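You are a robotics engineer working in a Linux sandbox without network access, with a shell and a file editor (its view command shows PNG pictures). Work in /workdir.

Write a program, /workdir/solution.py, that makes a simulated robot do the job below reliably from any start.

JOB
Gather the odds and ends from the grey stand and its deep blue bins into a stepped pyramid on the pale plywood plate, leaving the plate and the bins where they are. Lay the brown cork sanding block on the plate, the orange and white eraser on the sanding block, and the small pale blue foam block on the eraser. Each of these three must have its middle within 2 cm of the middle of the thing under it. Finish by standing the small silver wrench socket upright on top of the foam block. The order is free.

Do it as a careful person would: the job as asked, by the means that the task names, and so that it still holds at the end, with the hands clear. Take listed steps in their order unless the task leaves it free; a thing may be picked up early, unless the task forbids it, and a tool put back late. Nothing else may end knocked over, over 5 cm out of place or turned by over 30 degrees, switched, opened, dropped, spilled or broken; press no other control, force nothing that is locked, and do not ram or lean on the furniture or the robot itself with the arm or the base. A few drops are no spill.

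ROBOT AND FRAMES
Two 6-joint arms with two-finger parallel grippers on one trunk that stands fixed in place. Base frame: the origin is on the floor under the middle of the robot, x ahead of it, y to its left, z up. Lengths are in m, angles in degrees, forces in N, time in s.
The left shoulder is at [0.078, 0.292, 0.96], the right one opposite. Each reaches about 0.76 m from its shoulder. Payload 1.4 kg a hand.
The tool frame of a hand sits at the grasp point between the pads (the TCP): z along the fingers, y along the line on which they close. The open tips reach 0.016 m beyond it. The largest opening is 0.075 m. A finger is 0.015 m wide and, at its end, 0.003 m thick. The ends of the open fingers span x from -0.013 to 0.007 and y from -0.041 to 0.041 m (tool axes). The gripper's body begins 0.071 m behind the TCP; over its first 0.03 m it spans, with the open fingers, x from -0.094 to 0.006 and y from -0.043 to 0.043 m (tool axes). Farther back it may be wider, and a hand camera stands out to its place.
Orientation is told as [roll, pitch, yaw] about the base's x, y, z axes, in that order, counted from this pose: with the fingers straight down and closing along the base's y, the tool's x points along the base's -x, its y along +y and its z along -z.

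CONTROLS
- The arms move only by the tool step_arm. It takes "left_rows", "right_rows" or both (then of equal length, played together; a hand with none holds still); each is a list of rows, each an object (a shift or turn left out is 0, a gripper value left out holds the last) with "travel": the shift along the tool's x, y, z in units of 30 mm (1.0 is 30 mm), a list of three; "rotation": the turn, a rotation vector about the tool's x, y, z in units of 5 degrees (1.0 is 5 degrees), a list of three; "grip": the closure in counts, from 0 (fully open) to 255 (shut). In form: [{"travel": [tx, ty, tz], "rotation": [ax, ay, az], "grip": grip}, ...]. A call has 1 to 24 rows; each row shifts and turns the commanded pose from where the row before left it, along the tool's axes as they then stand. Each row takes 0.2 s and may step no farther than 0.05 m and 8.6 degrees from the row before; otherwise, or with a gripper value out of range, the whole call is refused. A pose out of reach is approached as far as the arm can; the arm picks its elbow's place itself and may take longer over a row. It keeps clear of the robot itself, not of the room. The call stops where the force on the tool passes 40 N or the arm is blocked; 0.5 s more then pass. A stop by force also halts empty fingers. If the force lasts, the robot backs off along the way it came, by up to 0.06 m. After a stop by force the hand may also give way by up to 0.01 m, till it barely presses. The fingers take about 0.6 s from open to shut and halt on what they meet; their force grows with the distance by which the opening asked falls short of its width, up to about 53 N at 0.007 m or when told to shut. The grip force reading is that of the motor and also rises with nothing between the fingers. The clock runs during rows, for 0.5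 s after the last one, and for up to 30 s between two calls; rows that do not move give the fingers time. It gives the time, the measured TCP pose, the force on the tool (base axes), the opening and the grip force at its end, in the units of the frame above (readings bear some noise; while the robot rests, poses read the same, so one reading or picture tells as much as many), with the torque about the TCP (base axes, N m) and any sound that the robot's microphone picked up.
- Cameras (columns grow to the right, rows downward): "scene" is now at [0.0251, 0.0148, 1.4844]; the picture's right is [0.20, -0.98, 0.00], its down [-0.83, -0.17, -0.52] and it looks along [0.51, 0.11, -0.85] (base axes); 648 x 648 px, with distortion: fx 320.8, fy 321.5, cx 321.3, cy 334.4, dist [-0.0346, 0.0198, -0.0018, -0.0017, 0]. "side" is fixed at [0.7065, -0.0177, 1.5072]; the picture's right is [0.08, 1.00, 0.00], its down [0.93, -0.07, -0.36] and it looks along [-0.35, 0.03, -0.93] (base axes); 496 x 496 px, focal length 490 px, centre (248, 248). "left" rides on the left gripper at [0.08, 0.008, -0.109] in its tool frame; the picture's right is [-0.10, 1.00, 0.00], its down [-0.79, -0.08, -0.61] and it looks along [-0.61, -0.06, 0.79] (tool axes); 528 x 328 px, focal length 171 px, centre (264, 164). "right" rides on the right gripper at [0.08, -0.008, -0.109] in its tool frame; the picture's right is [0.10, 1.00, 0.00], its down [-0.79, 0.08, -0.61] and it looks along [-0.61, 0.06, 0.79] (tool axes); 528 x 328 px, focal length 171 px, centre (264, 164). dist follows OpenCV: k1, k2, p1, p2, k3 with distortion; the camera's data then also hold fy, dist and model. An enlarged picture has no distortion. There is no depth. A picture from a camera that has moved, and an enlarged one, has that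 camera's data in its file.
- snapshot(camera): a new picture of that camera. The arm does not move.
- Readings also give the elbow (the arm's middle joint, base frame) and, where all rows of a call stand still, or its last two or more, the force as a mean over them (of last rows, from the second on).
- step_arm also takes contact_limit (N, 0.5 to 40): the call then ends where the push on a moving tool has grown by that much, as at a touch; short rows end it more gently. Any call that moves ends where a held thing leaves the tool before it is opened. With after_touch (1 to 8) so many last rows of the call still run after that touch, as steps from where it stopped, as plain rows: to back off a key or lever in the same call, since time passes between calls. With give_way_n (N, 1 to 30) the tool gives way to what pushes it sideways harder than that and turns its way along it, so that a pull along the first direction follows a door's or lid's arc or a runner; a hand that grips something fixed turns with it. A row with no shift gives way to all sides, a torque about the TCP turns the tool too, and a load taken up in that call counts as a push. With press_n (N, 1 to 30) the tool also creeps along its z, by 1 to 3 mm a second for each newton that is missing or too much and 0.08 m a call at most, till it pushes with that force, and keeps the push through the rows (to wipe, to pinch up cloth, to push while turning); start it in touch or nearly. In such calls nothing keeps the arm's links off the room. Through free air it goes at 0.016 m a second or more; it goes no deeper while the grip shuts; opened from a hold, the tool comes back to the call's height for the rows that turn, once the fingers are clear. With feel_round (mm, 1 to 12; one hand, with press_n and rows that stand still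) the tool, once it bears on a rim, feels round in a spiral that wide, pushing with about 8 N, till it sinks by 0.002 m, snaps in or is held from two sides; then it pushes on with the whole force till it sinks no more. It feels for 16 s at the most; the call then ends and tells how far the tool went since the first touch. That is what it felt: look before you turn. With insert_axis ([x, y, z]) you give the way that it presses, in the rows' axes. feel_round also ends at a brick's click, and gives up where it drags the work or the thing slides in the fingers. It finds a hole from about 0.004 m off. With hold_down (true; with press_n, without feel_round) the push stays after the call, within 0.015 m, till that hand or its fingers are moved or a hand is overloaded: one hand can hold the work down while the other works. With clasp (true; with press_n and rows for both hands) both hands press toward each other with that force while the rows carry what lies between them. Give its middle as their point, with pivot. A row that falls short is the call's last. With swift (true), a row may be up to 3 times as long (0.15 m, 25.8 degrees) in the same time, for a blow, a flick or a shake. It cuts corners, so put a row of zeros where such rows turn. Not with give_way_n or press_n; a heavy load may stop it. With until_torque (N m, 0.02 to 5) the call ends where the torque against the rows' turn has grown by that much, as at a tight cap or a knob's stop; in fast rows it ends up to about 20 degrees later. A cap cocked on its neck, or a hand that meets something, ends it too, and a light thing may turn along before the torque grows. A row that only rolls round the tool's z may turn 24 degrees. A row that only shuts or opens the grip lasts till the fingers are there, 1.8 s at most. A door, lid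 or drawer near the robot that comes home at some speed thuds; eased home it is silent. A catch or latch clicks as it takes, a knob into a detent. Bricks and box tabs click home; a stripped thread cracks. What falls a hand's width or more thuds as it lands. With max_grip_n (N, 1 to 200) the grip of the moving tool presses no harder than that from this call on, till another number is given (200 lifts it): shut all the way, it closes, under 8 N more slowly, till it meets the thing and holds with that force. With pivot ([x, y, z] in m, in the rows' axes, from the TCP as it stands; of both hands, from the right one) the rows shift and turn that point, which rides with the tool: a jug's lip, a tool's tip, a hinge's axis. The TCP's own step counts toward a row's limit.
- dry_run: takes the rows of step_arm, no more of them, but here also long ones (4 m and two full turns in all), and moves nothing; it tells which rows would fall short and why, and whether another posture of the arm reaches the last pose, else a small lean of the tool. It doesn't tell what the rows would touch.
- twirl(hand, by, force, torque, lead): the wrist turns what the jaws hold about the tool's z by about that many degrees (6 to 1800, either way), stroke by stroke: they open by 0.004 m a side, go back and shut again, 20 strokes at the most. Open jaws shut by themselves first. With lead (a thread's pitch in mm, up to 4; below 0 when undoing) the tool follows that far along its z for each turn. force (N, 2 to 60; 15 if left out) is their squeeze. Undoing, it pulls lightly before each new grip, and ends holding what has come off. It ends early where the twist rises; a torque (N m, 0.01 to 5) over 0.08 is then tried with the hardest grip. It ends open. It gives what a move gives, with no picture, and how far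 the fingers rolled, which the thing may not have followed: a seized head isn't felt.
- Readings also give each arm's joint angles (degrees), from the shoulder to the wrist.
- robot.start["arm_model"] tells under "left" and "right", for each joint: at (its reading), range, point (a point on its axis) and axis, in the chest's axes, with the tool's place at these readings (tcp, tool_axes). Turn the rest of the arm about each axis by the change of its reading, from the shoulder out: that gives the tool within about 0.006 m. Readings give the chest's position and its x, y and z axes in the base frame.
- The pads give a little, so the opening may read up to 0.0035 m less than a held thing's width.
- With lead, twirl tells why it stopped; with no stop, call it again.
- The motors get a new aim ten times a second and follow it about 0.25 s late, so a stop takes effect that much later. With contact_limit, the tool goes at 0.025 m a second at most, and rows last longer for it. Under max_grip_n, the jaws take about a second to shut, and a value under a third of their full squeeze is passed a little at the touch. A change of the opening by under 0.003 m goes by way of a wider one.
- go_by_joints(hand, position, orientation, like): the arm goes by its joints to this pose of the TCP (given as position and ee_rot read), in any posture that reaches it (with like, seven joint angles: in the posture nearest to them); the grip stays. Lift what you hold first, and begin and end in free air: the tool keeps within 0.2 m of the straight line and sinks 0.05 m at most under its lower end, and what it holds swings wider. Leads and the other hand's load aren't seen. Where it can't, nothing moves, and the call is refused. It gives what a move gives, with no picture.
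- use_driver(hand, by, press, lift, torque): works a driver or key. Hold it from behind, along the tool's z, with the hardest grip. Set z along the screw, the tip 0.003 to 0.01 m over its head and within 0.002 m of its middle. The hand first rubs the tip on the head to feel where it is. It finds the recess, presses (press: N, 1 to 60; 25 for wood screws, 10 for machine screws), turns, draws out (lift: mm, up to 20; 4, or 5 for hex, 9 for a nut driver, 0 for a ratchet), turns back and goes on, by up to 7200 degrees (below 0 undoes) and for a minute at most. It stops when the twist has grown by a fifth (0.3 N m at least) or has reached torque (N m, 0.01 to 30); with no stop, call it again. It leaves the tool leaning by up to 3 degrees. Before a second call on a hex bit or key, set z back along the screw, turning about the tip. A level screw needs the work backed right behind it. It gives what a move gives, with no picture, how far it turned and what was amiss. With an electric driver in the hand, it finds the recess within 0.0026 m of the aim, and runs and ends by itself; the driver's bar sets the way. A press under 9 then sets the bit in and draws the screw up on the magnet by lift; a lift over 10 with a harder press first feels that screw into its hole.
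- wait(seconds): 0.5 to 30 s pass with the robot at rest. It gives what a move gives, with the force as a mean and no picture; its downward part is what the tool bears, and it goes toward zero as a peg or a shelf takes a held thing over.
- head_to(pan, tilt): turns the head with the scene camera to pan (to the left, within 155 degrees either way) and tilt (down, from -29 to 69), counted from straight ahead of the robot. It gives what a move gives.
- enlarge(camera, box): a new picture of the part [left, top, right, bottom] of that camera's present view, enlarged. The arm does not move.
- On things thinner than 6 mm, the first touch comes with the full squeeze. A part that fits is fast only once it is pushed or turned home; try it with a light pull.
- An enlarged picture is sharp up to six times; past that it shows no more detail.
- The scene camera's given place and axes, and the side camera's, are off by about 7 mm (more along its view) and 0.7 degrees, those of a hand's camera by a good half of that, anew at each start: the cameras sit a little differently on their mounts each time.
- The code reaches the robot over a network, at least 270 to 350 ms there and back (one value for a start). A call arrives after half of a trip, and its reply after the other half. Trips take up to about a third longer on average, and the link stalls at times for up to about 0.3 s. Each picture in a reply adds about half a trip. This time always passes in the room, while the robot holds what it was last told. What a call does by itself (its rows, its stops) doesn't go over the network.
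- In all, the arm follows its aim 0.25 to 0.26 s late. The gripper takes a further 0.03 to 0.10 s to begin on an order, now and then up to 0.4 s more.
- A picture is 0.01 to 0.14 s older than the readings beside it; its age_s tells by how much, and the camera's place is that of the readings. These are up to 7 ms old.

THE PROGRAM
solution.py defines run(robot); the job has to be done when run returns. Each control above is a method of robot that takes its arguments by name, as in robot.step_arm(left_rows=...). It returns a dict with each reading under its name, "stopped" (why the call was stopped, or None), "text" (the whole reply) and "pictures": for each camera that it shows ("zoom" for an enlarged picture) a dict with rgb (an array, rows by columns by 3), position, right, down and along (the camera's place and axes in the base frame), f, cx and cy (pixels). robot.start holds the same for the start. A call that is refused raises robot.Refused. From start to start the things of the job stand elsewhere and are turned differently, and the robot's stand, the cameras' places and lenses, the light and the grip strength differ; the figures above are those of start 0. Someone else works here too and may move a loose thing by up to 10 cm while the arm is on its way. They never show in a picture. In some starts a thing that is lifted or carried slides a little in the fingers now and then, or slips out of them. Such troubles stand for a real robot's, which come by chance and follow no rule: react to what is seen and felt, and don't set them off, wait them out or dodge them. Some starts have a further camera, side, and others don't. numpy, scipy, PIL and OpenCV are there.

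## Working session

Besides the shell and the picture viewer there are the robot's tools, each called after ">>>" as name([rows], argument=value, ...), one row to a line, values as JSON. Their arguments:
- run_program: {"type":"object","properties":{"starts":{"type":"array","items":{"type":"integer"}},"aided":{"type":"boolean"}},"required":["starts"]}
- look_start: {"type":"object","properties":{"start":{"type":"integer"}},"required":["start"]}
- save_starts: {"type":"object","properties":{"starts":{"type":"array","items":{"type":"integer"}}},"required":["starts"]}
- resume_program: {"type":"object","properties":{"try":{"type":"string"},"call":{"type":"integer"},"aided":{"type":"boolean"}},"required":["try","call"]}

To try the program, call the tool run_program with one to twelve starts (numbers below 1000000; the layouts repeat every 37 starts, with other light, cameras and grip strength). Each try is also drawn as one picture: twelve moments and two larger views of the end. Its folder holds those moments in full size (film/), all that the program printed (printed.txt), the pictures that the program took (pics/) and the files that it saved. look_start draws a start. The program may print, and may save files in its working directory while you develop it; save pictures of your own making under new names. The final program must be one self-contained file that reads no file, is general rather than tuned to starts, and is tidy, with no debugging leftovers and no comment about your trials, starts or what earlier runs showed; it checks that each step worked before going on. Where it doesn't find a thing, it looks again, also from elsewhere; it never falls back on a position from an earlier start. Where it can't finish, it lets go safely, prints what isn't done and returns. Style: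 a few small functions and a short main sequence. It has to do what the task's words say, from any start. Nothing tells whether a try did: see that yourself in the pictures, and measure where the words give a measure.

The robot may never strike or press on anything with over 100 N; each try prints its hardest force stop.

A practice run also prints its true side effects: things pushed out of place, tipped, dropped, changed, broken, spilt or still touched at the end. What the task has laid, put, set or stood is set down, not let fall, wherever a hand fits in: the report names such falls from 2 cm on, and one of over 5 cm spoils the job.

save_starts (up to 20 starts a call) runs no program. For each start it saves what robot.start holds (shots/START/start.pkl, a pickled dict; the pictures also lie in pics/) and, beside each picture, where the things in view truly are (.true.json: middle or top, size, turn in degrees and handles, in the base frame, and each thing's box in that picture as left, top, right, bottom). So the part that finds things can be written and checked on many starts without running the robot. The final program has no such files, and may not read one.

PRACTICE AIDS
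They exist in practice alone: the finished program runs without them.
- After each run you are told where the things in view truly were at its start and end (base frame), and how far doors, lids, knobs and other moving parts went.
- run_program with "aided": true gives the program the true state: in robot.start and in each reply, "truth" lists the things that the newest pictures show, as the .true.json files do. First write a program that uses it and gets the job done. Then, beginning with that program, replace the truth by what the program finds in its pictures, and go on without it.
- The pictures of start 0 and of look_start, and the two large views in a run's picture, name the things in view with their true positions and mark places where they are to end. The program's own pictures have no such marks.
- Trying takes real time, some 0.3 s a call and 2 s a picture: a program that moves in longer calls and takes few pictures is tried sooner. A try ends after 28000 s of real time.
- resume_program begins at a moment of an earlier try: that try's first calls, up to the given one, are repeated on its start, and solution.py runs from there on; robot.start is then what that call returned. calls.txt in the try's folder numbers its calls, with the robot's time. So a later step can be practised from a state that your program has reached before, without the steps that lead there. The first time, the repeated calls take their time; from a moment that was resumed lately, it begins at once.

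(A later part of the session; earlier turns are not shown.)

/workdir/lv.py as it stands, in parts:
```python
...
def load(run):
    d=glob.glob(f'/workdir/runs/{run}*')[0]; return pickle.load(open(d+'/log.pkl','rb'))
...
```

```bash
cd /workdir && sed -n '/\[199 /,$p' runs/022_start81/trace.txt | grep -v "  move " | cut -c1-170 | head -36; python lv.py 022_start81 57 59 62 64 101 116
```

```text
[199 425.8]   look r z0.787 jump [3.6 0.8 2.2]  foa:0.97/0.58/1 blo:0.98/0.65/3 pla:1.00/0.57/1 bin:0.80/0.73/4 bin:0.91/0.59/4
[202 425.8]   locate socket False soc:0.00/0.00/0
[202 425.8] INSPECT [ 622.1 -174.8  662.7] ['socket']
[204 433.5]   look r z0.789 jump [ 1.6 -1.3 -0.4]  foa:0.97/0.59/1 era:0.85/0.60/1 blo:0.99/0.64/0 pla:0.99/0.57/2 bin:0.74/0.72/3
[206 433.5]   locate socket True soc:0.82/0.46/0 [646.4 -43.5 609.3] yaw48 [361.4 336.5  -4.7] -48.0
[206 433.5] TROUBLE no hand can take the socket where it belongs
[206 433.5] INSPECT [646.4 -43.5 609.3] ['socket']
[209 451.4]   look l z0.761 jump [ -2.2 -14.5  -6.3]  bin:0.74/0.58/7 bin:0.89/0.63/4
[211 451.4]   locate socket False soc:0.62/0.14/1
[214 460.5]   head False soc:0.00/0.00/0 [735.8 -48.2 609.2] [450.8 331.8  -4.8]
[215 460.5]   head True soc:0.50/0.60/0 [704.4 -24.9 614. ] [419.4 355.1   0. ]
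[215 460.5] TROUBLE no hand can take the socket where it belongs
[215 460.5] INSPECT [704.4 -24.9 614. ] ['socket']
[217 460.5]   head False soc:1.31/0.28/8 [732.3 -52.1 614. ] [447.3 327.9   0. ]
[218 460.5]   head False soc:0.60/0.14/1 [600.3  95.8 609.2] [315.3 475.8  -4.8]
[219 460.5]   head False soc:0.00/0.00/0 [714.7 -33.4 609.2] [429.7 346.6  -4.8]
[219 460.5] INSPECT [502.4 -55.4 662.7] ['socket']
[221 503.0]   look r z0.786 jump [-1.   0.2  0.2]  foa:0.96/0.54/1 era:0.00/0.00/0 blo:1.00/0.65/1 pla:1.00/0.63/1 bin:0.77/0.69/2 bin:0.89/0.62/4
[224 503.0]   locate socket False soc:0.75/0.16/0
[224 503.0] INSPECT [ 622.3 -176.1  662.8] ['socket']
[226 511.9]   look r z0.779 jump [ 3.6 -0.7  0.6]  foa:0.96/0.59/3 era:0.84/0.60/1 blo:0.99/0.64/1 pla:0.97/0.60/3 bin:0.73/0.73/2
[229 511.9]   locate socket False soc:0.57/0.18/0
[229 511.9] INSPECT [400. 100.] ['socket']
[231 521.2]   look r z0.783 jump [ 0.1 -2.1  0.3]  bin:0.86/0.61/1
[231 521.2]   locate socket False soc:0.36/0.19/2
[231 521.2] INSPECT [ 400. -100.] ['socket']
[233 526.0]   look r z0.795 jump [-0.4 -2.3  1.2]  foa:0.94/0.68/0 blo:0.96/0.54/1 pla:0.99/0.60/1 bin:0.88/0.60/6
[236 526.0]   locate socket False soc:0.33/0.34/0
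[236 526.0] INSPECT [ 400. -300.] ['socket']
[238 534.6]   look r z0.788 jump [-2.  -0.6 -0.9]  foa:0.96/0.71/1 era:0.86/0.70/0 blo:0.98/0.57/1 pla:0.99/0.62/3 bin:0.65/0.72/1 bin:0.77/0.61/4
[241 534.6]   locate socket False soc:0.00/0.00/0
[241 534.6] INSPECT [620. 100.] ['socket']
[243 545.8]   look r z0.768 jump [3.1 0.6 3.5]  bin:0.71/0.64/5
[246 545.8]   locate socket False soc:0.56/0.18/3
[246 545.8] INSPECT [ 620. -100.] ['socket']
[248 555.3]   look r z0.789 jump [ 1.1 -0.4 -0.2]  foa:0.99/0.50/1 blo:0.96/0.62/1 bin:0.70/0.70/1 bin:0.79/0.67/3
ok [57, 59, 62, 64, 101, 116]
```

View /tmp/lv.png

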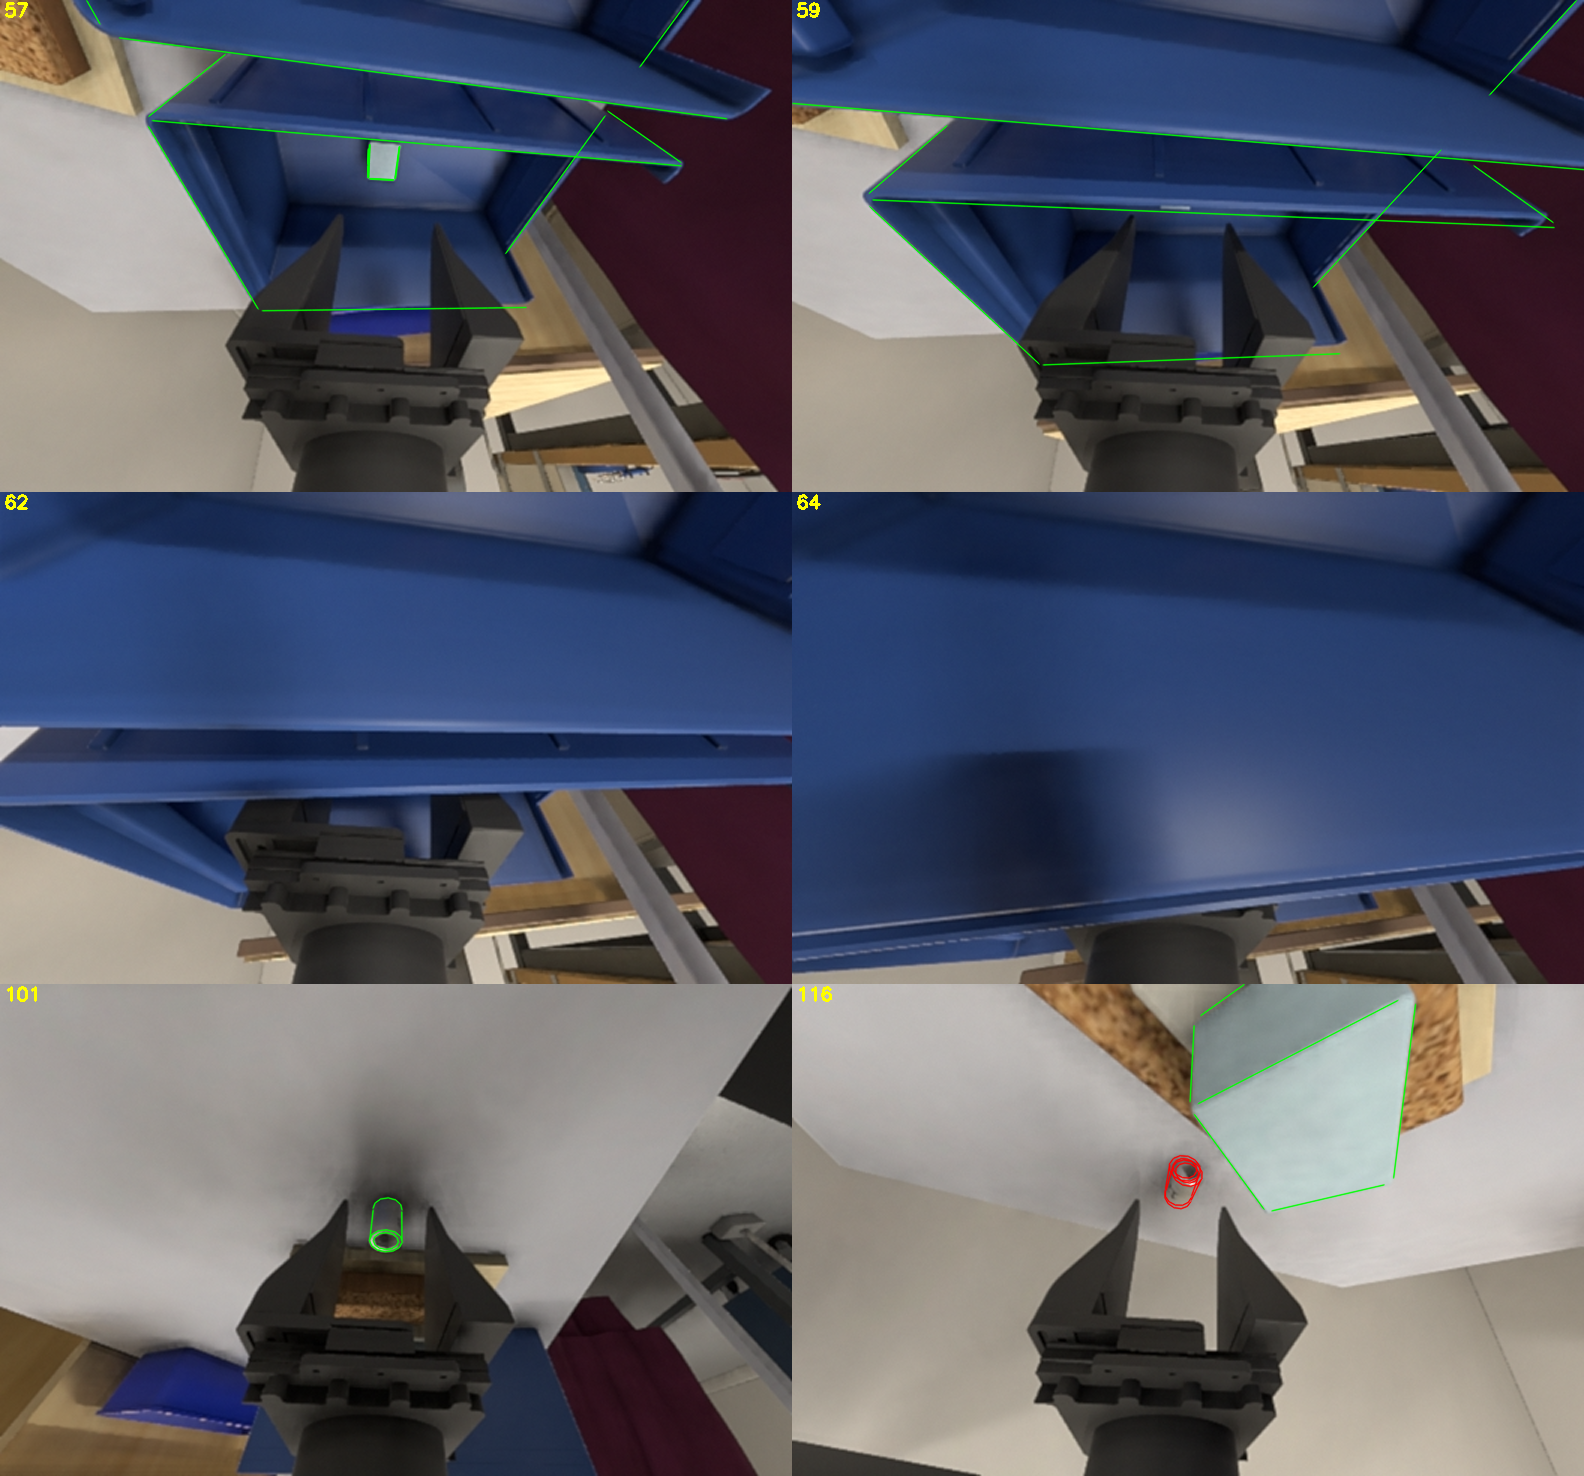

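```bash
cd /workdir && sed -n '/\[ 57 /,/\[ 67 /p' runs/022_start81/trace.txt | cut -c1-120; cat > /tmp/d.py <<'EOF'
import sys; sys.path.insert(0,'/workdir')
from rep import *
np.set_printoptions(precision=1,suppress=True,linewidth=200)
for run,rng in (('022_start81',range(56,68)),('021_start44',range(69,79))):
  calls,_=load(run)
  for n in rng:
    c=calls[n][2]
    if 'right_position' in c: print(n,np.array(c['right_position'])*1000,c['right_ee_rot'],c['right_contact_force'],c['right_wrist_torque'],[(t['name'][:6],np.round(t['centre'],4).tolist(),t['yaw']) for t in c.get('truth') or [] if 'bin' in t['name'] or 'foam' in t['name']])
calls,fits=load('022_start81'); print([ (n,c[1].get('box')) for n,c in enumerate(calls) if c[0]=='enlarge' and c[1]['camera']=='scene'][-12:])
EOF
python /tmp/d.py; python lv.py 022_start81 194 216 238 191 raw 2>&1 | tail -1; python lv.py 022_start81 194 238 204 206 raw
```

```text
[ 57 124.3]   look r z0.735 jump [2.5 2.6 4.8]  foa:0.99/0.73/4 foa:1.00/0.73/1 foa:0.99/0.73/4 bin:0.45/0.72/0 bin:0.88
[ 57 124.3]  plan 3.3 w55 y-44 p12 r6 [17.   0.8 17.2]
[ 58 134.4]     move r 38 miss [-2.3 -2.1 -2.1]
[ 59 134.4]   look r z0.690 jump [-0.4  0.3  0.4]  bin:0.44/0.73/0 bin:0.83/0.46/2
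[ 60 136.2]     move r 3 miss [-1.6  0.  -3.4]
[ 61 137.7]     move r 28 miss [-0.7  0.7 -0. ]
[ 62 137.7]   look r z0.659 jump [0. 0. 0.]  
[ 63 139.9]     move r 27 miss [2.7 0.6 3.4]
[ 64 139.9]   look r z0.636 jump [0. 0. 0.]  
[ 65 141.8]     move r 5 miss [-1.8 -0.1 -1.6]
[ 66 146.2]    TRUTH moved foam [ 10. -12.   0.] tilt 0
[ 66 146.2]     grip 0.0000 -> 0.0000 
[ 66 146.2] TROUBLE the fingers did not close on the foam
[ 67 147.7]     grip 0.0200 -> 0.0200 
56 [ 585.6 -184.9  727.7] [4.1, -10.9, -41.4] [2.6, 0.3, 1.7] [-0.01, 0.06, -0.05] [('foam o', [0.595, -0.192, 0.615], 135.0), ('spares', [0.61, -0.178, 0.662], 135.0), ('tubing', [0.489, -0.058, 0.662], 135.0), ('blue p', [0.775, -0.337, 0.637], 146.0)]
58 [ 582.9 -183.3  687.7] [3.9, -10.6, -42.2] [-2.7, -1.6, 1.3] [-0.03, 0.04, 0.07] [('foam o', [0.595, -0.192, 0.615], 135.0), ('spares', [0.61, -0.178, 0.662], 135.0), ('tubing', [0.489, -0.058, 0.662], 135.0), ('blue p', [0.775, -0.337, 0.637], 146.0)]
60 [ 583.1 -181.1  684.3] [4.1, -10.7, -42.2] [-3.2, -1.4, 1.6] [0.02, 0.08, 0.02] [('foam o', [0.595, -0.192, 0.615], 135.0), ('spares', [0.61, -0.178, 0.662], 135.0), ('tubing', [0.489, -0.058, 0.662], 135.0), ('blue p', [0.775, -0.337, 0.637], 146.0)]
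61 [ 583.7 -180.5  656.2] [3.7, -10.7, -42.6] [-2.5, -0.7, 2.5] [0.03, 0.09, 0.05] [('foam o', [0.595, -0.192, 0.615], 135.0), ('spares', [0.61, -0.178, 0.662], 135.0), ('tubing', [0.489, -0.058, 0.662], 135.0), ('blue p', [0.775, -0.337, 0.637], 146.0)]
63 [ 586.8 -180.8  632.8] [4.7, -11.2, -42.4] [-3.4, -0.2, 1.4] [0.0, 0.03, -0.01] [('foam o', [0.595, -0.192, 0.615], 135.0), ('spares', [0.61, -0.178, 0.662], 135.0), ('tubing', [0.489, -0.058, 0.662], 135.0), ('blue p', [0.775, -0.337, 0.637], 146.0)]
65 [ 582.1 -181.6  627.8] [3.9, -10.6, -42.3] [-0.2, -0.7, 1.5] [-0.02, -0.05, 0.03] [('foam o', [0.595, -0.192, 0.615], 135.0), ('spares', [0.61, -0.178, 0.662], 135.0), ('tubing', [0.489, -0.058, 0.662], 135.0), ('blue p', [0.775, -0.337, 0.637], 146.0)]
66 [ 580.4 -182.   625.6] [3.7, -10.3, -42.1] [-0.4, 1.0, 0.3] [0.03, 0.02, -0.03] [('foam o', [0.605, -0.204, 0.615], 111.0), ('spares', [0.61, -0.178, 0.662], 135.0), ('tubing', [0.489, -0.058, 0.662], 135.0), ('blue p', [0.775, -0.337, 0.637], 146.0)]
67 [ 579.1 -182.1  624.6] [3.7, -10.2, -42.1] [-1.1, -0.2, -0.2] [0.01, 0.02, -0.04] [('foam o', [0.605, -0.204, 0.615], 111.0), ('spares', [0.61, -0.178, 0.662], 135.0), ('tubing', [0.489, -0.058, 0.662], 135.0), ('blue p', [0.775, -0.337, 0.637], 146.0)]
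69 [ 584.4 -181.8  704. ] [3.7, -10.8, -43.7] [3.2, 0.6, -0.5] [-0.04, -0.07, -0.05] [('foam o', [0.595, -0.192, 0.615], 135.0), ('spares', [0.61, -0.178, 0.662], 135.0), ('tubing', [0.489, -0.058, 0.662], 135.0), ('blue p', [0.775, -0.337, 0.637], 146.0)]
71 [ 583.9 -182.6  690.2] [3.7, -11.1, -43.4] [-2.5, -0.7, 2.0] [0.03, 0.03, 0.0] [('foam o', [0.595, -0.192, 0.615], 135.0), ('spares', [0.61, -0.178, 0.662], 135.0), ('tubing', [0.489, -0.058, 0.662], 135.0), ('blue p', [0.775, -0.337, 0.637], 146.0)]
73 [ 582.  -182.4  655.3] [3.4, -10.9, -43.7] [-1.4, -1.4, 1.7] [0.02, 0.06, 0.01] [('foam o', [0.595, -0.192, 0.615], 135.0), ('spares', [0.61, -0.178, 0.662], 135.0), ('tubing', [0.489, -0.058, 0.662], 135.0), ('blue p', [0.775, -0.337, 0.637], 146.0)]
75 [ 582.  -182.7  631.4] [3.4, -11.0, -43.7] [-4.4, -1.0, 1.8] [0.01, 0.04, -0.01] [('foam o', [0.595, -0.192, 0.615], 135.0), ('spares', [0.61, -0.178, 0.662], 135.0), ('tubing', [0.489, -0.058, 0.662], 135.0), ('blue p', [0.775, -0.337, 0.637], 146.0)]
77 [ 580.8 -184.7  624.4] [3.2, -11.1, -43.6] [6.5, 1.4, -2.7] [0.0, 0.04, -0.01] [('foam o', [0.592, -0.203, 0.617], 124.0), ('spares', [0.61, -0.178, 0.662], 135.0), ('tubing', [0.489, -0.058, 0.662], 135.0), ('blue p', [0.775, -0.337, 0.637], 146.0)]
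78 [ 579.4 -184.6  674.9] [2.7, -10.9, -43.4] [10.9, 2.5, -3.4] [0.08, 0.11, 0.05] [('foam o', [0.593, -0.204, 0.666], 124.0), ('spares', [0.61, -0.178, 0.662], 135.0), ('tubing', [0.489, -0.058, 0.662], 135.0), ('blue p', [0.775, -0.337, 0.637], 146.0)]
[(216, [149, 165, 479, 495]), (217, [247, 212, 355, 320]), (218, [218, 243, 326, 351]), (219, [238, 222, 346, 330]), (255, [149, 165, 479, 495]), (256, [248, 211, 356, 319]), (257, [216, 245, 324, 353]), (258, [358, 305, 466, 413]), (296, [149, 165, 479, 495]), (297, [248, 211, 356, 319]), (298, [216, 245, 324, 353]), (299, [242, 219, 350, 327])]
StopIteration
ok [194, 238, 204, 206]
```

View /tmp/lv.png

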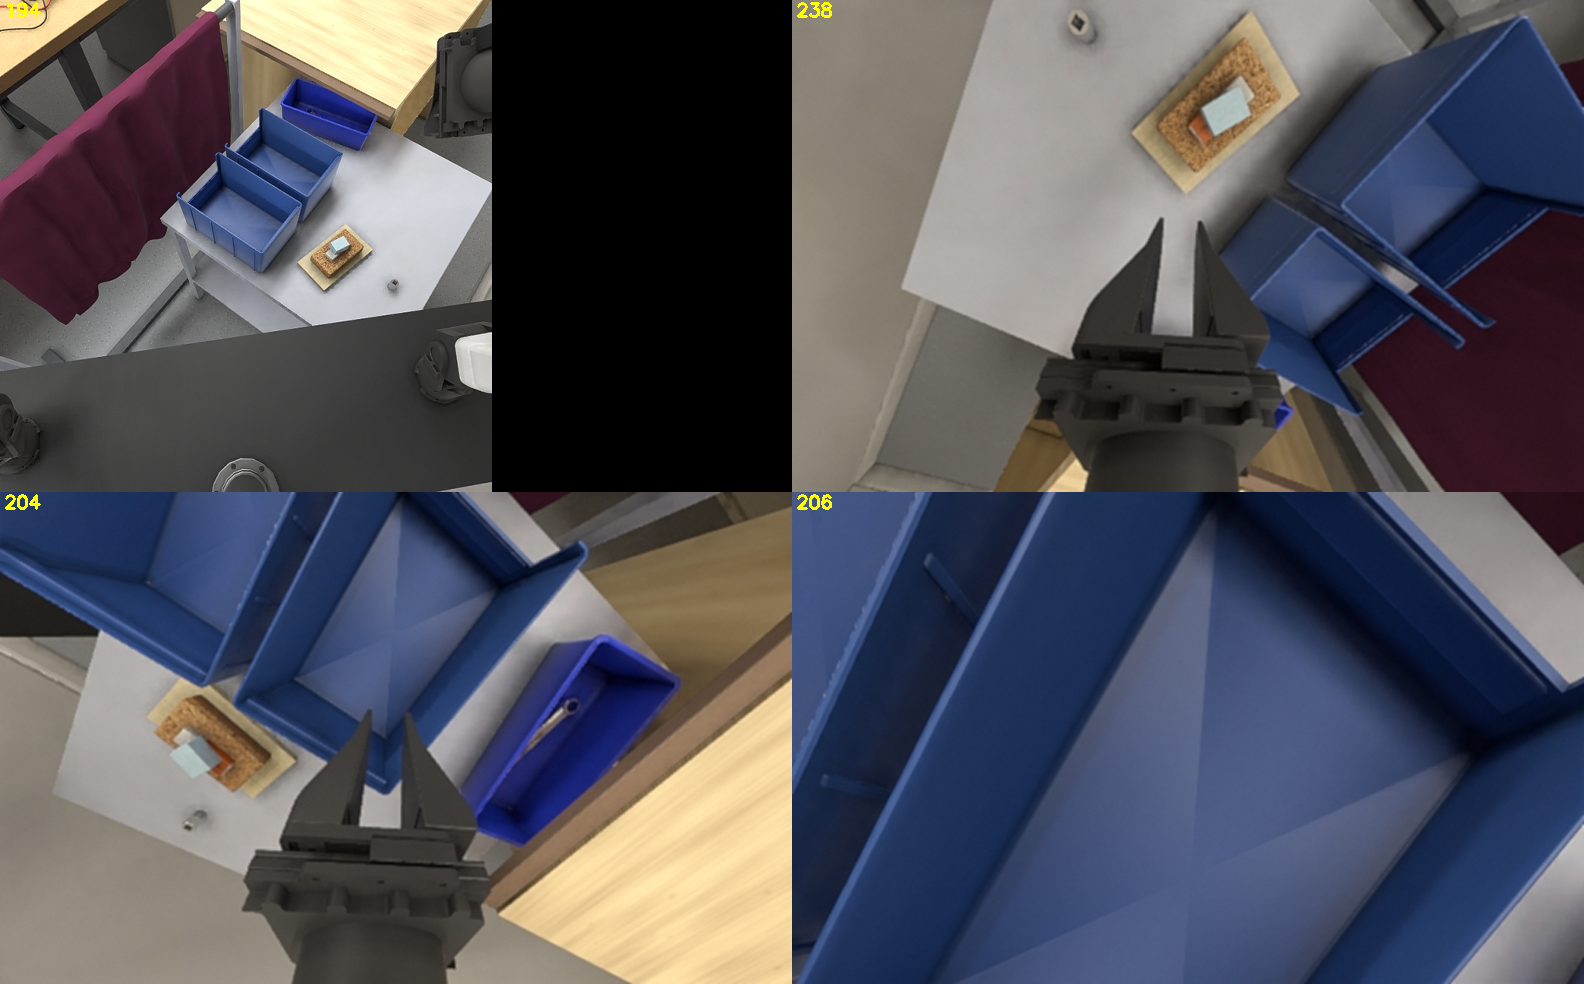

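```bash
cd /workdir && sed -n '/\[ 3[0-9] .*PICK eraser/,/\[ 70 /p' runs/022_start39/trace.txt | cut -c1-170 | grep -v "  move " | head -42; echo; sed -n '/PICK block/,/\[ 66 /p' runs/022_start72/trace.txt | cut -c1-150 | head -76; python lv.py 022_start39 34 36 39 41 48 50
```

```text
[ 16  32.8] PICK block right 2.9 y5 p56 r6 to plate
[ 17  47.3]     move l 520 miss [-1.6  0.5  2.3]
[ 18  52.8]     move r 569 miss [-1.2 -1.2 -3.6]
[ 19  52.8]   look r z0.713 jump [  2.5  -4.3 -15. ]  blo:0.99/0.73/5 blo:0.98/0.73/4 blo:0.99/0.73/5
[ 19  52.8]  plan 3.5 w75 y5 p56 r6 [ 5.7 -0.2 11.5]
[ 20  59.0]     move r 41 miss [-0.9  0.5 -2.2]
[ 21  59.0]   look r z0.684 jump [ 2.   3.1 -0.3]  blo:0.93/0.71/5 blo:0.93/0.72/2 blo:0.93/0.71/5
[ 22  60.9]     move r 4 miss [-0.7 -0.1 -4.2]
[ 23  62.3]     move r 22 miss [5.3 3.5 8.1]
[ 24  62.3]    LOOSENED
[ 24  62.3]   look r z0.666 jump [15.7  4.2  0.9]  blo:0.82/0.61/6 blo:0.86/0.65/8 blo:0.86/0.65/8
[ 24  62.3] TROUBLE the right arm cannot reach there
[ 25  65.0]     move r 50 miss [ -6.2  -3.7 -15.1]
[ 25  65.0] INSPECT [674.2 -17.1 614.9] ['block']
[ 26  66.4]     move r 15 miss [3.1 1.4 6.7]
[ 27  68.5]     move r 115 miss [-2.6  0.3 -5.4]
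[ 28  68.5]   look r z0.768 jump [ 1.2 -0.2  1.7]  bin:0.83/0.66/1
[ 28  68.5]   locate block True blo:0.98/0.72/2 [678.9 -17.2 615. ] yaw2 [ 7.9  5.8 -0. ] 180.0
[ 28  68.5] PICK block right 4.1 y10 p49 r12 to plate
[ 29  78.3]     move r 91 miss [-0.1 -2.3 -3.4]
[ 30  78.3]   look r z0.720 jump [-3.3 -2.7 -0.6]  blo:1.00/0.73/3 blo:0.99/0.73/1 blo:1.00/0.73/3
[ 31  82.8]     move r 21 miss [4.  0.3 7.1]
[ 32  82.8]   look r z0.709 jump [-0.8  2.1  0. ]  blo:0.99/0.73/2 blo:1.00/0.73/0 blo:0.99/0.73/2
[ 32  82.8]  plan 3.8 w75 y9 p56 r9 [-5.3 -0.5 11.5]
[ 33  88.9]     move r 24 miss [-1.8 -1.   0.3]
[ 34  88.9]   look r z0.687 jump [ 2.2  1.3 -0.7]  blo:0.94/0.73/2 blo:0.94/0.73/0 blo:0.94/0.73/2
[ 35  90.8]     move r 5 miss [ 0.1 -0.2 -0.1]
[ 36  92.2]     move r 29 miss [0.8 0.9 1.9]
[ 37  92.2]    LOOSENED
[ 37  92.2]   look r z0.660 jump [ 4.9  4.  -0.3]  blo:0.83/0.45/1 blo:0.84/0.72/2 blo:0.84/0.72/2
[ 38  94.0]     move r 5 miss [ -9.8  -4.5 -22.8]
[ 39  95.7]     move r 25 miss [-1.5 -1.8  1. ]
[ 40  97.7]     move r 33 miss [-3.7 -1.5 -7.9]
[ 41  97.7]   look r z0.618 jump [0. 0. 0.]  blo:0.22/0.29/1 blo:0.62/0.09/6 blo:0.22/0.29/1 blo:0.23/0.15/29
[ 41  97.7] TROUBLE the block is not where it was
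[ 42 100.7]     move r 81 miss [12.3  4.1 32.9]
[ 42 100.7] INSPECT [679.6 -15.6 615. ] ['block']
[ 43 103.1]     move r 126 miss [1.6 2.3 5.6]
[ 44 103.1]   look r z0.779 jump [1.2 1.1 2.8]  bin:0.85/0.63/2
[ 44 103.1]   locate block True blo:0.99/0.72/3 [681.2 -14.9 615. ] yaw2 [10.2  8.1 -0. ] 180.0
[ 44 103.1] PICK block right 4.6 y10 p44 r9 to plate
[ 45 115.3]     move r 70 miss [ 5.6 -1.2 15.6]
[ 46 115.3]    LOOSENED
[ 46 115.3]   look r z0.755 jump [ 0.6 -0.9 -0.3]  blo:1.00/0.68/1 blo:1.00/0.73/0 blo:1.00/0.73/0
[ 46 115.3]  plan 4.6 w75 y10 p40 r9 [-50.8  -1.3   9.2]
[ 47 120.7]     move r 71 miss [1.6 2.7 1.9]
[ 48 120.7]   look r z0.686 jump [-0.3  2.1  1.6]  blo:0.99/0.71/4 blo:0.99/0.71/1 blo:0.99/0.71/4 bin:0.75/0.55/2
[ 49 122.8]     move r 29 miss [2.6 0.7 3.4]
[ 50 122.8]   look r z0.659 jump [ 1.1  2.  -0.4]  blo:0.95/0.71/3 blo:0.94/0.71/1 blo:0.95/0.71/3
[ 51 124.6]     move r 4 miss [-3.5 -3.  -8.2]
[ 52 126.0]     move r 9 miss [-3.6 -1.3 -6. ]
[ 53 127.3]     move r 7 miss [-0.8 -0.  -2.8]
[ 54 129.3]     move r 29 miss [-11.6  -6.1 -17.2]
[ 55 129.3]   look r z0.607 jump [0. 0. 0.]  blo:0.00/0.00/0 blo:0.67/0.19/11 blo:0.00/0.00/0 blo:0.33/0.48/7
[ 55 129.3] TROUBLE the block is not where it was
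[ 56 132.3]     move r 85 miss [ 6.2  4.5 19.7]
[ 56 132.3] INSPECT [682.4 -13.5 614.9] ['block']
[ 57 134.1]     move r 79 miss [ -9.8  -4.1 -14.4]
[ 58 134.1]   look r z0.760 jump [ 0.  -0.9  1.3]  bin:0.93/0.68/1
[ 58 134.1]   locate block True blo:0.99/0.59/0 [683.1 -15.1 615. ] yaw3 [12.1  8.9 -0. ] -179.0
[ 58 134.1] PICK block right 4.6 y11 p44 r6 to plate
[ 59 144.0]     move r 65 miss [5.7 1.2 6.1]
[ 60 144.0]   look r z0.745 jump [-0.1 -1.8 -3.1]  blo:1.00/0.73/3 blo:1.00/0.73/1 blo:1.00/0.73/3
[ 60 144.0]  plan 4.5 w75 y10 p44 r6 [-50.7  -1.1   8.8]
[ 61 150.3]     move r 65 miss [ 7.5  3.  10.7]
[ 62 150.3]   look r z0.694 jump [-0.8  2.1  1.9]  blo:1.00/0.68/4 blo:0.99/0.72/1 blo:1.00/0.68/4 bin:0.80/0.59/1
[ 63 152.4]     move r 12 miss [2.1 0.7 3.2]
[ 64 154.1]     move r 32 miss [-1.4 -1.5 -0.7]
[ 65 154.1]   look r z0.655 jump [-0.1  1.4  0.7]  blo:0.94/0.71/2 blo:0.94/0.71/1 blo:0.94/0.71/2
[ 66 155.9]     move r 3 miss [-1.1 -1.4 -1.9]Traceback (most recent call last):
  File "/workdir/lv.py", line 28, in <module>
    cv2.imwrite('/tmp/lv.png',sheet([tile(calls,fits,n,k,'raw' in sys.argv) for n in ns],2 if len(ns)<=6 else 3 if len(ns)<=12 else 5)); print('ok',ns)
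                                     ~~~~^^^^^^^^^^^^^^^^^^^^^^^^^^^^^^^^^^
  File "/workdir/lv.py", line 13, in tile
    im=pic(calls[n])['rgb'][...,::-1]; k=k*528/max(im.shape[1],528) if im.shape[0]!=im.shape[1] else k*328/im.shape[0]
       ~~~^^^^^^^^^^
  File "/workdir/lv.py", line 8, in pic
    n,p=next(iter(c[2]['pictures'].items())); return {**p,'rgb':cv2.imdecode(p['rgb'],1)}
        ~~~~^^^^^^^^^^^^^^^^^^^^^^^^^^^^^^^^
StopIteration
```

View /tmp/lv.png

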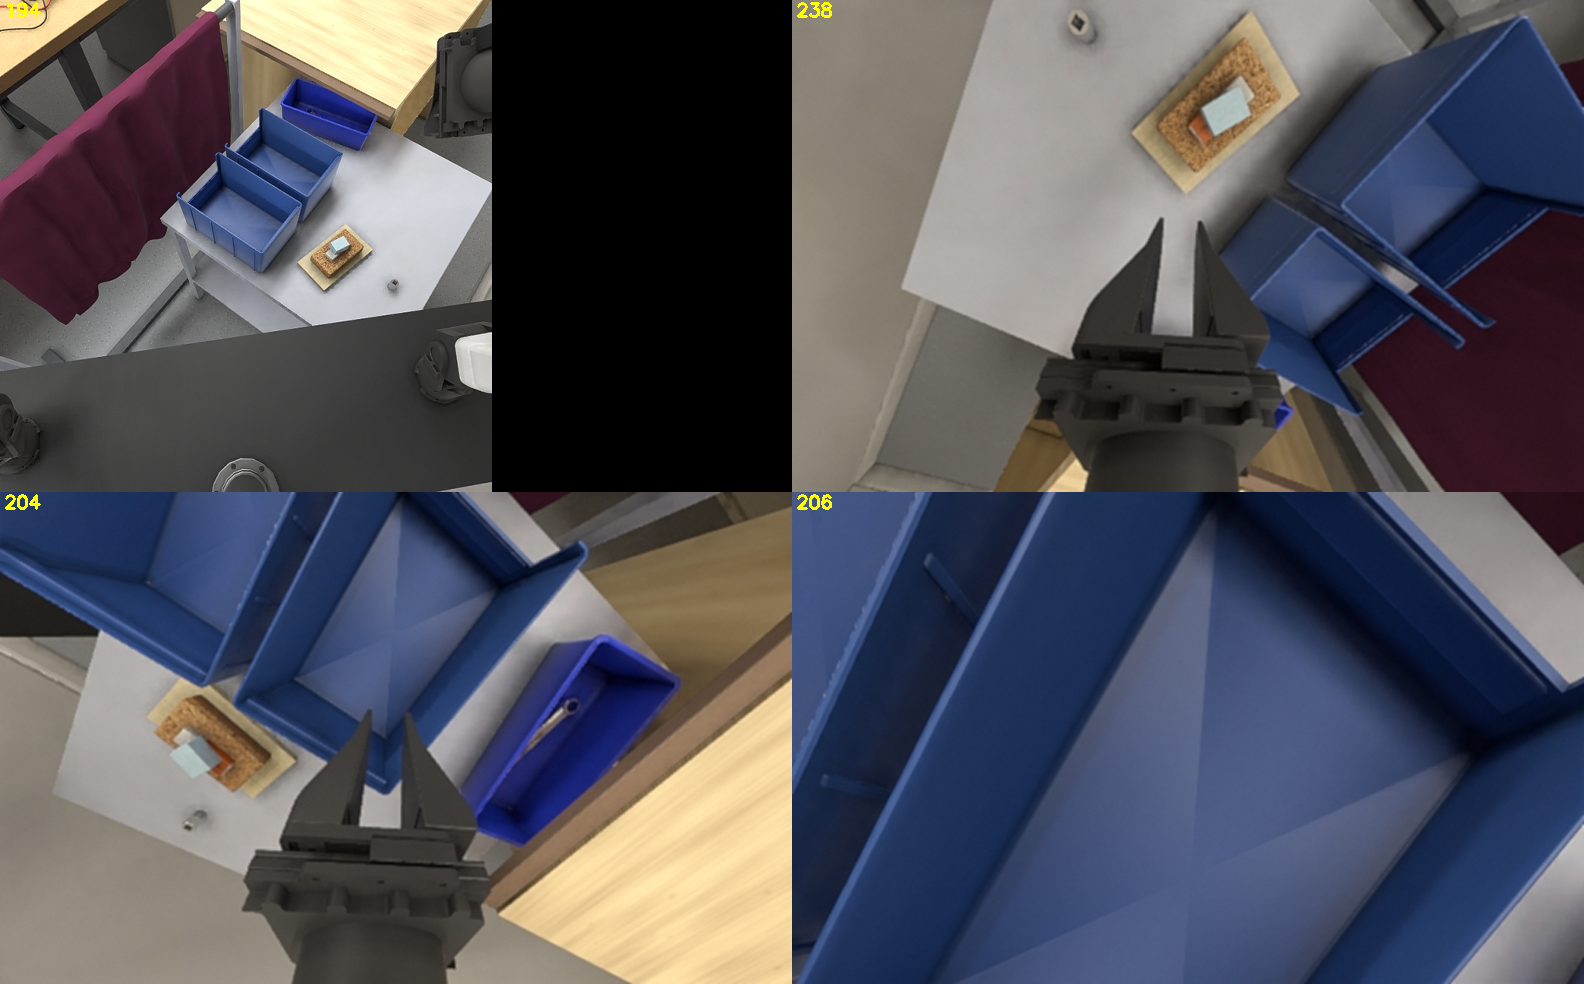

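```bash
cd /workdir && cat t26.py; python t26.py 022_start72 17 66 | cut -c1-220
```

```text
"""python t26.py RUN first last : commanded minus read joint angles"""
import sys
from lv import *
from scipy.spatial.transform import Rotation
np.set_printoptions(precision=2,suppress=True,linewidth=220,floatmode='fixed',sign=' ')
def tool(r,h): return m.pose_of(r[h+'_position'],Rotation.from_euler('xyz',r[h+'_ee_rot'],degrees=True).as_matrix()@m.FINGERS_DOWN)
def series(calls):
    st=calls[0][2]; L={h:m.Linkage(st,h) for h in ('left','right')}; cmd={h:tool(st,h) for h in L}; q={h:L[h].angles(cmd[h]) for h in L}; t=0
    for n,c in enumerate(calls):
        if c[0]!='step_arm': continue
        h='left' if 'left_rows' in c[1] else 'right'; r=c[2]; a0=L[h].angles(cmd[h]); path=[]
        for row in c[1][h+'_rows']:
            cmd[h]=cmd[h]@m.pose_of(np.array(row.get('travel',(0,0,0)))*.03,m.turn(np.radians(5*np.array(row.get('rotation',(0,0,0.)))))); path.append(L[h].angles(cmd[h]))
        a=L[h].angles(cmd[h]); q1=L[h].angles(tool(r,h)); bad=bool(r['stopped']) or 'out of reach' in r['text']
        yield dict(n=n,h=h,a0=a0,a=a,q0=q[h],q=q1,grip='grip' in c[1][h+'_rows'][0],bad=bad,t=r['t'],t0=t,path=np.array(path),w=r[h+'_grip_width'],L=L[h])
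        q[h]=q1; t=r['t']
        if bad: return
if __name__=='__main__':
    calls,_=load(sys.argv[1])
    for s in series(calls):
        if int(sys.argv[2])<=s['n']<=int(sys.argv[3]): print(s['n'],s['h'][0],'G' if s['grip'] else ' ',f"{s['t']-s['t0']:.1f}",'da',(s['a']-s['a0'])[:5],'dq',(s['q']-s['q0'])[:5],'e',(s['a']-s['q'])[:5])
17 l   14.5 da [ 64.68 -96.79  70.34 -15.65 -15.79] dq [ 64.61 -95.95  69.44 -15.09 -15.36] e [ 0.22 -0.01  0.09 -0.17 -0.28]
18 r   5.5 da [ 26.24 104.90 -57.53 -61.89 -13.94] dq [ 25.44 103.69 -57.14 -60.21 -13.39] e [ 0.30  0.49  0.19 -1.08 -0.45]
20 r   6.2 da [ 0.35  7.63 -5.94 -1.28 -1.19] dq [ 0.46  7.86 -6.19 -1.22 -1.29] e [ 0.19  0.26  0.45 -1.14 -0.35]
22 r   1.9 da [ 0.25  2.45 -6.11  6.01 -0.48] dq [ 0.27  3.01 -6.45  4.82 -0.65] e [ 0.16 -0.29  0.78  0.05 -0.18]
23 r   1.4 da [ 0.37  4.53 -3.87 -1.72 -0.21] dq [ 0.40  4.73 -5.89  0.06 -0.07] e [ 0.14 -0.49  2.80 -1.73 -0.31]
25 r   2.7 da [  0.01 -11.37   9.06   1.87   0.03] dq [-0.04 -9.83 10.98  0.76  0.03] e [ 0.19 -2.04  0.89 -0.62 -0.31]
26 r   1.4 da [-0.01 -2.36  2.01  0.92  0.01] dq [-0.04 -3.44  2.95 -0.89  0.12] e [ 0.22 -0.96 -0.05  1.20 -0.42]
27 r   2.1 da [ 3.52 -9.30 -8.60 46.94  1.51] dq [ 3.67 -8.20 -9.39 48.05  0.92] e [ 0.07 -2.06  0.73  0.08  0.17]
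29 r   9.8 da [ -7.81   3.95  16.72 -42.67  12.62] dq [ -7.52   2.30  16.36 -41.24  12.75] e [-0.22 -0.41  1.09 -1.35  0.04]
31 r   4.5 da [ 1.45  4.10 -1.56 -6.30 -4.98] dq [ 0.95  3.58 -1.74 -6.41 -4.55] e [ 0.28  0.11  1.26 -1.24 -0.39]
33 r   6.1 da [ 0.50  4.74 -2.55 -5.52 -1.46] dq [ 0.58  4.25 -1.22 -5.84 -1.64] e [ 0.20  0.60 -0.06 -0.92 -0.22]
35 r   1.9 da [-0.22  1.50 -3.25  2.87  0.66] dq [-0.11  1.74 -3.72  2.21  0.39] e [ 0.09  0.36  0.41 -0.26  0.05]
36 r   1.4 da [ 0.72  5.58 -4.84 -1.64 -0.88] dq [ 0.58  5.55 -5.28 -0.37 -0.41] e [ 0.23  0.38  0.85 -1.53 -0.42]
38 r   1.8 da [ 0.29  3.65 -8.07  6.15 -0.77] dq [ 0.30  6.12 -9.39  6.55 -0.74] e [ 0.22 -2.09  2.18 -1.93 -0.45]
39 r   1.7 da [-0.26 -3.42  2.49 -2.53  0.21] dq [-0.14 -4.92  6.86 -4.97 -0.03] e [ 0.10 -0.59 -2.19  0.50 -0.21]
40 r   2.0 da [  0.32  11.52 -14.40   4.23   0.16] dq [  0.24  13.24 -19.01   6.94  -0.17] e [ 0.18 -2.31  2.42 -2.21  0.12]
42 r   3.0 da [ -1.51 -19.83  21.50  -1.70   0.84] dq [ -1.18 -23.43  24.83  -5.25   0.64] e [-0.15  1.30 -0.91  1.35  0.32]
43 r   2.4 da [  6.40 -14.79  -1.45  44.29  -6.92] dq [  6.07 -13.13  -0.59  44.51  -6.06] e [ 0.18 -0.37 -1.77  1.12 -0.54]
45 r   12.2 da [ -6.42   1.10  15.88 -33.23  11.23] dq [ -6.25  -0.69  14.69 -32.01  10.45] e [ 0.02  1.42 -0.58 -0.10  0.24]
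47 r   5.4 da [  0.99  12.20 -12.03   3.99   0.37] dq [  0.93  13.18 -13.09   4.16   0.19] e [ 0.08  0.45  0.48 -0.27  0.43]
49 r   2.1 da [ 0.17  6.73 -8.13  2.58  0.89] dq [ 0.08  6.04 -6.93  1.45  0.88] e [ 0.17  1.14 -0.73  0.86  0.43]
51 r   1.8 da [ 0.22  1.71 -3.39  2.59 -1.03] dq [ 0.07  2.65 -3.69  3.01 -0.09] e [ 0.31  0.19 -0.43  0.43 -0.51]
52 r   1.4 da [ 0.09 -1.83  0.73 -1.05 -0.11] dq [ 0.16 -0.96  1.76 -1.30 -0.09] e [ 0.25 -0.68 -1.46  0.68 -0.53]
53 r   1.3 da [-0.07 -0.40 -0.25  0.62 -0.05] dq [-0.00  0.53 -1.76  1.00 -0.10] e [ 0.18 -1.61  0.05  0.30 -0.47]
54 r   2.0 da [  0.12   9.65 -10.10   1.68  -0.03] dq [ 0.08  9.29 -9.70  2.88 -0.18] e [ 0.22 -1.25 -0.34 -0.90 -0.31]
56 r   3.0 da [ -1.13 -20.04  21.78  -0.27   1.15] dq [ -0.71 -22.61  23.44  -3.15   0.54] e [-0.20  1.32 -2.00  1.99  0.31]
57 r   1.8 da [  1.98 -12.17   4.78  17.39  -3.26] dq [  1.67 -10.68   5.31  18.06  -2.49] e [ 0.11 -0.17 -2.53  1.31 -0.47]
59 r   9.9 da [ -2.15   5.31   4.00 -25.17   1.46] dq [ -2.01   4.74   1.33 -23.44   0.87] e [-0.03  0.39  0.13 -0.42  0.13]
61 r   6.3 da [ 1.23  8.95 -4.23 -5.31 -2.09] dq [ 0.98  8.60 -4.06 -5.46 -1.47] e [ 0.23  0.74 -0.04 -0.28 -0.49]
63 r   2.1 da [ 0.08  0.03  0.93  1.82  1.26] dq [ 0.10  0.01  0.48  0.90  0.40] e [ 0.20  0.76  0.42  0.64  0.37]
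64 r   1.7 da [ 0.39  5.68 -5.21 -1.72 -0.67] dq [ 0.32  5.46 -3.96 -0.77 -0.18] e [ 0.26  0.97 -0.82 -0.31 -0.13]
66 r   1.8 da [ 0.29  0.73 -1.58  1.86 -0.69] dq [ 0.20  0.81 -1.40  0.75 -0.20] e [ 0.36  0.89 -1.01  0.79 -0.62]
```

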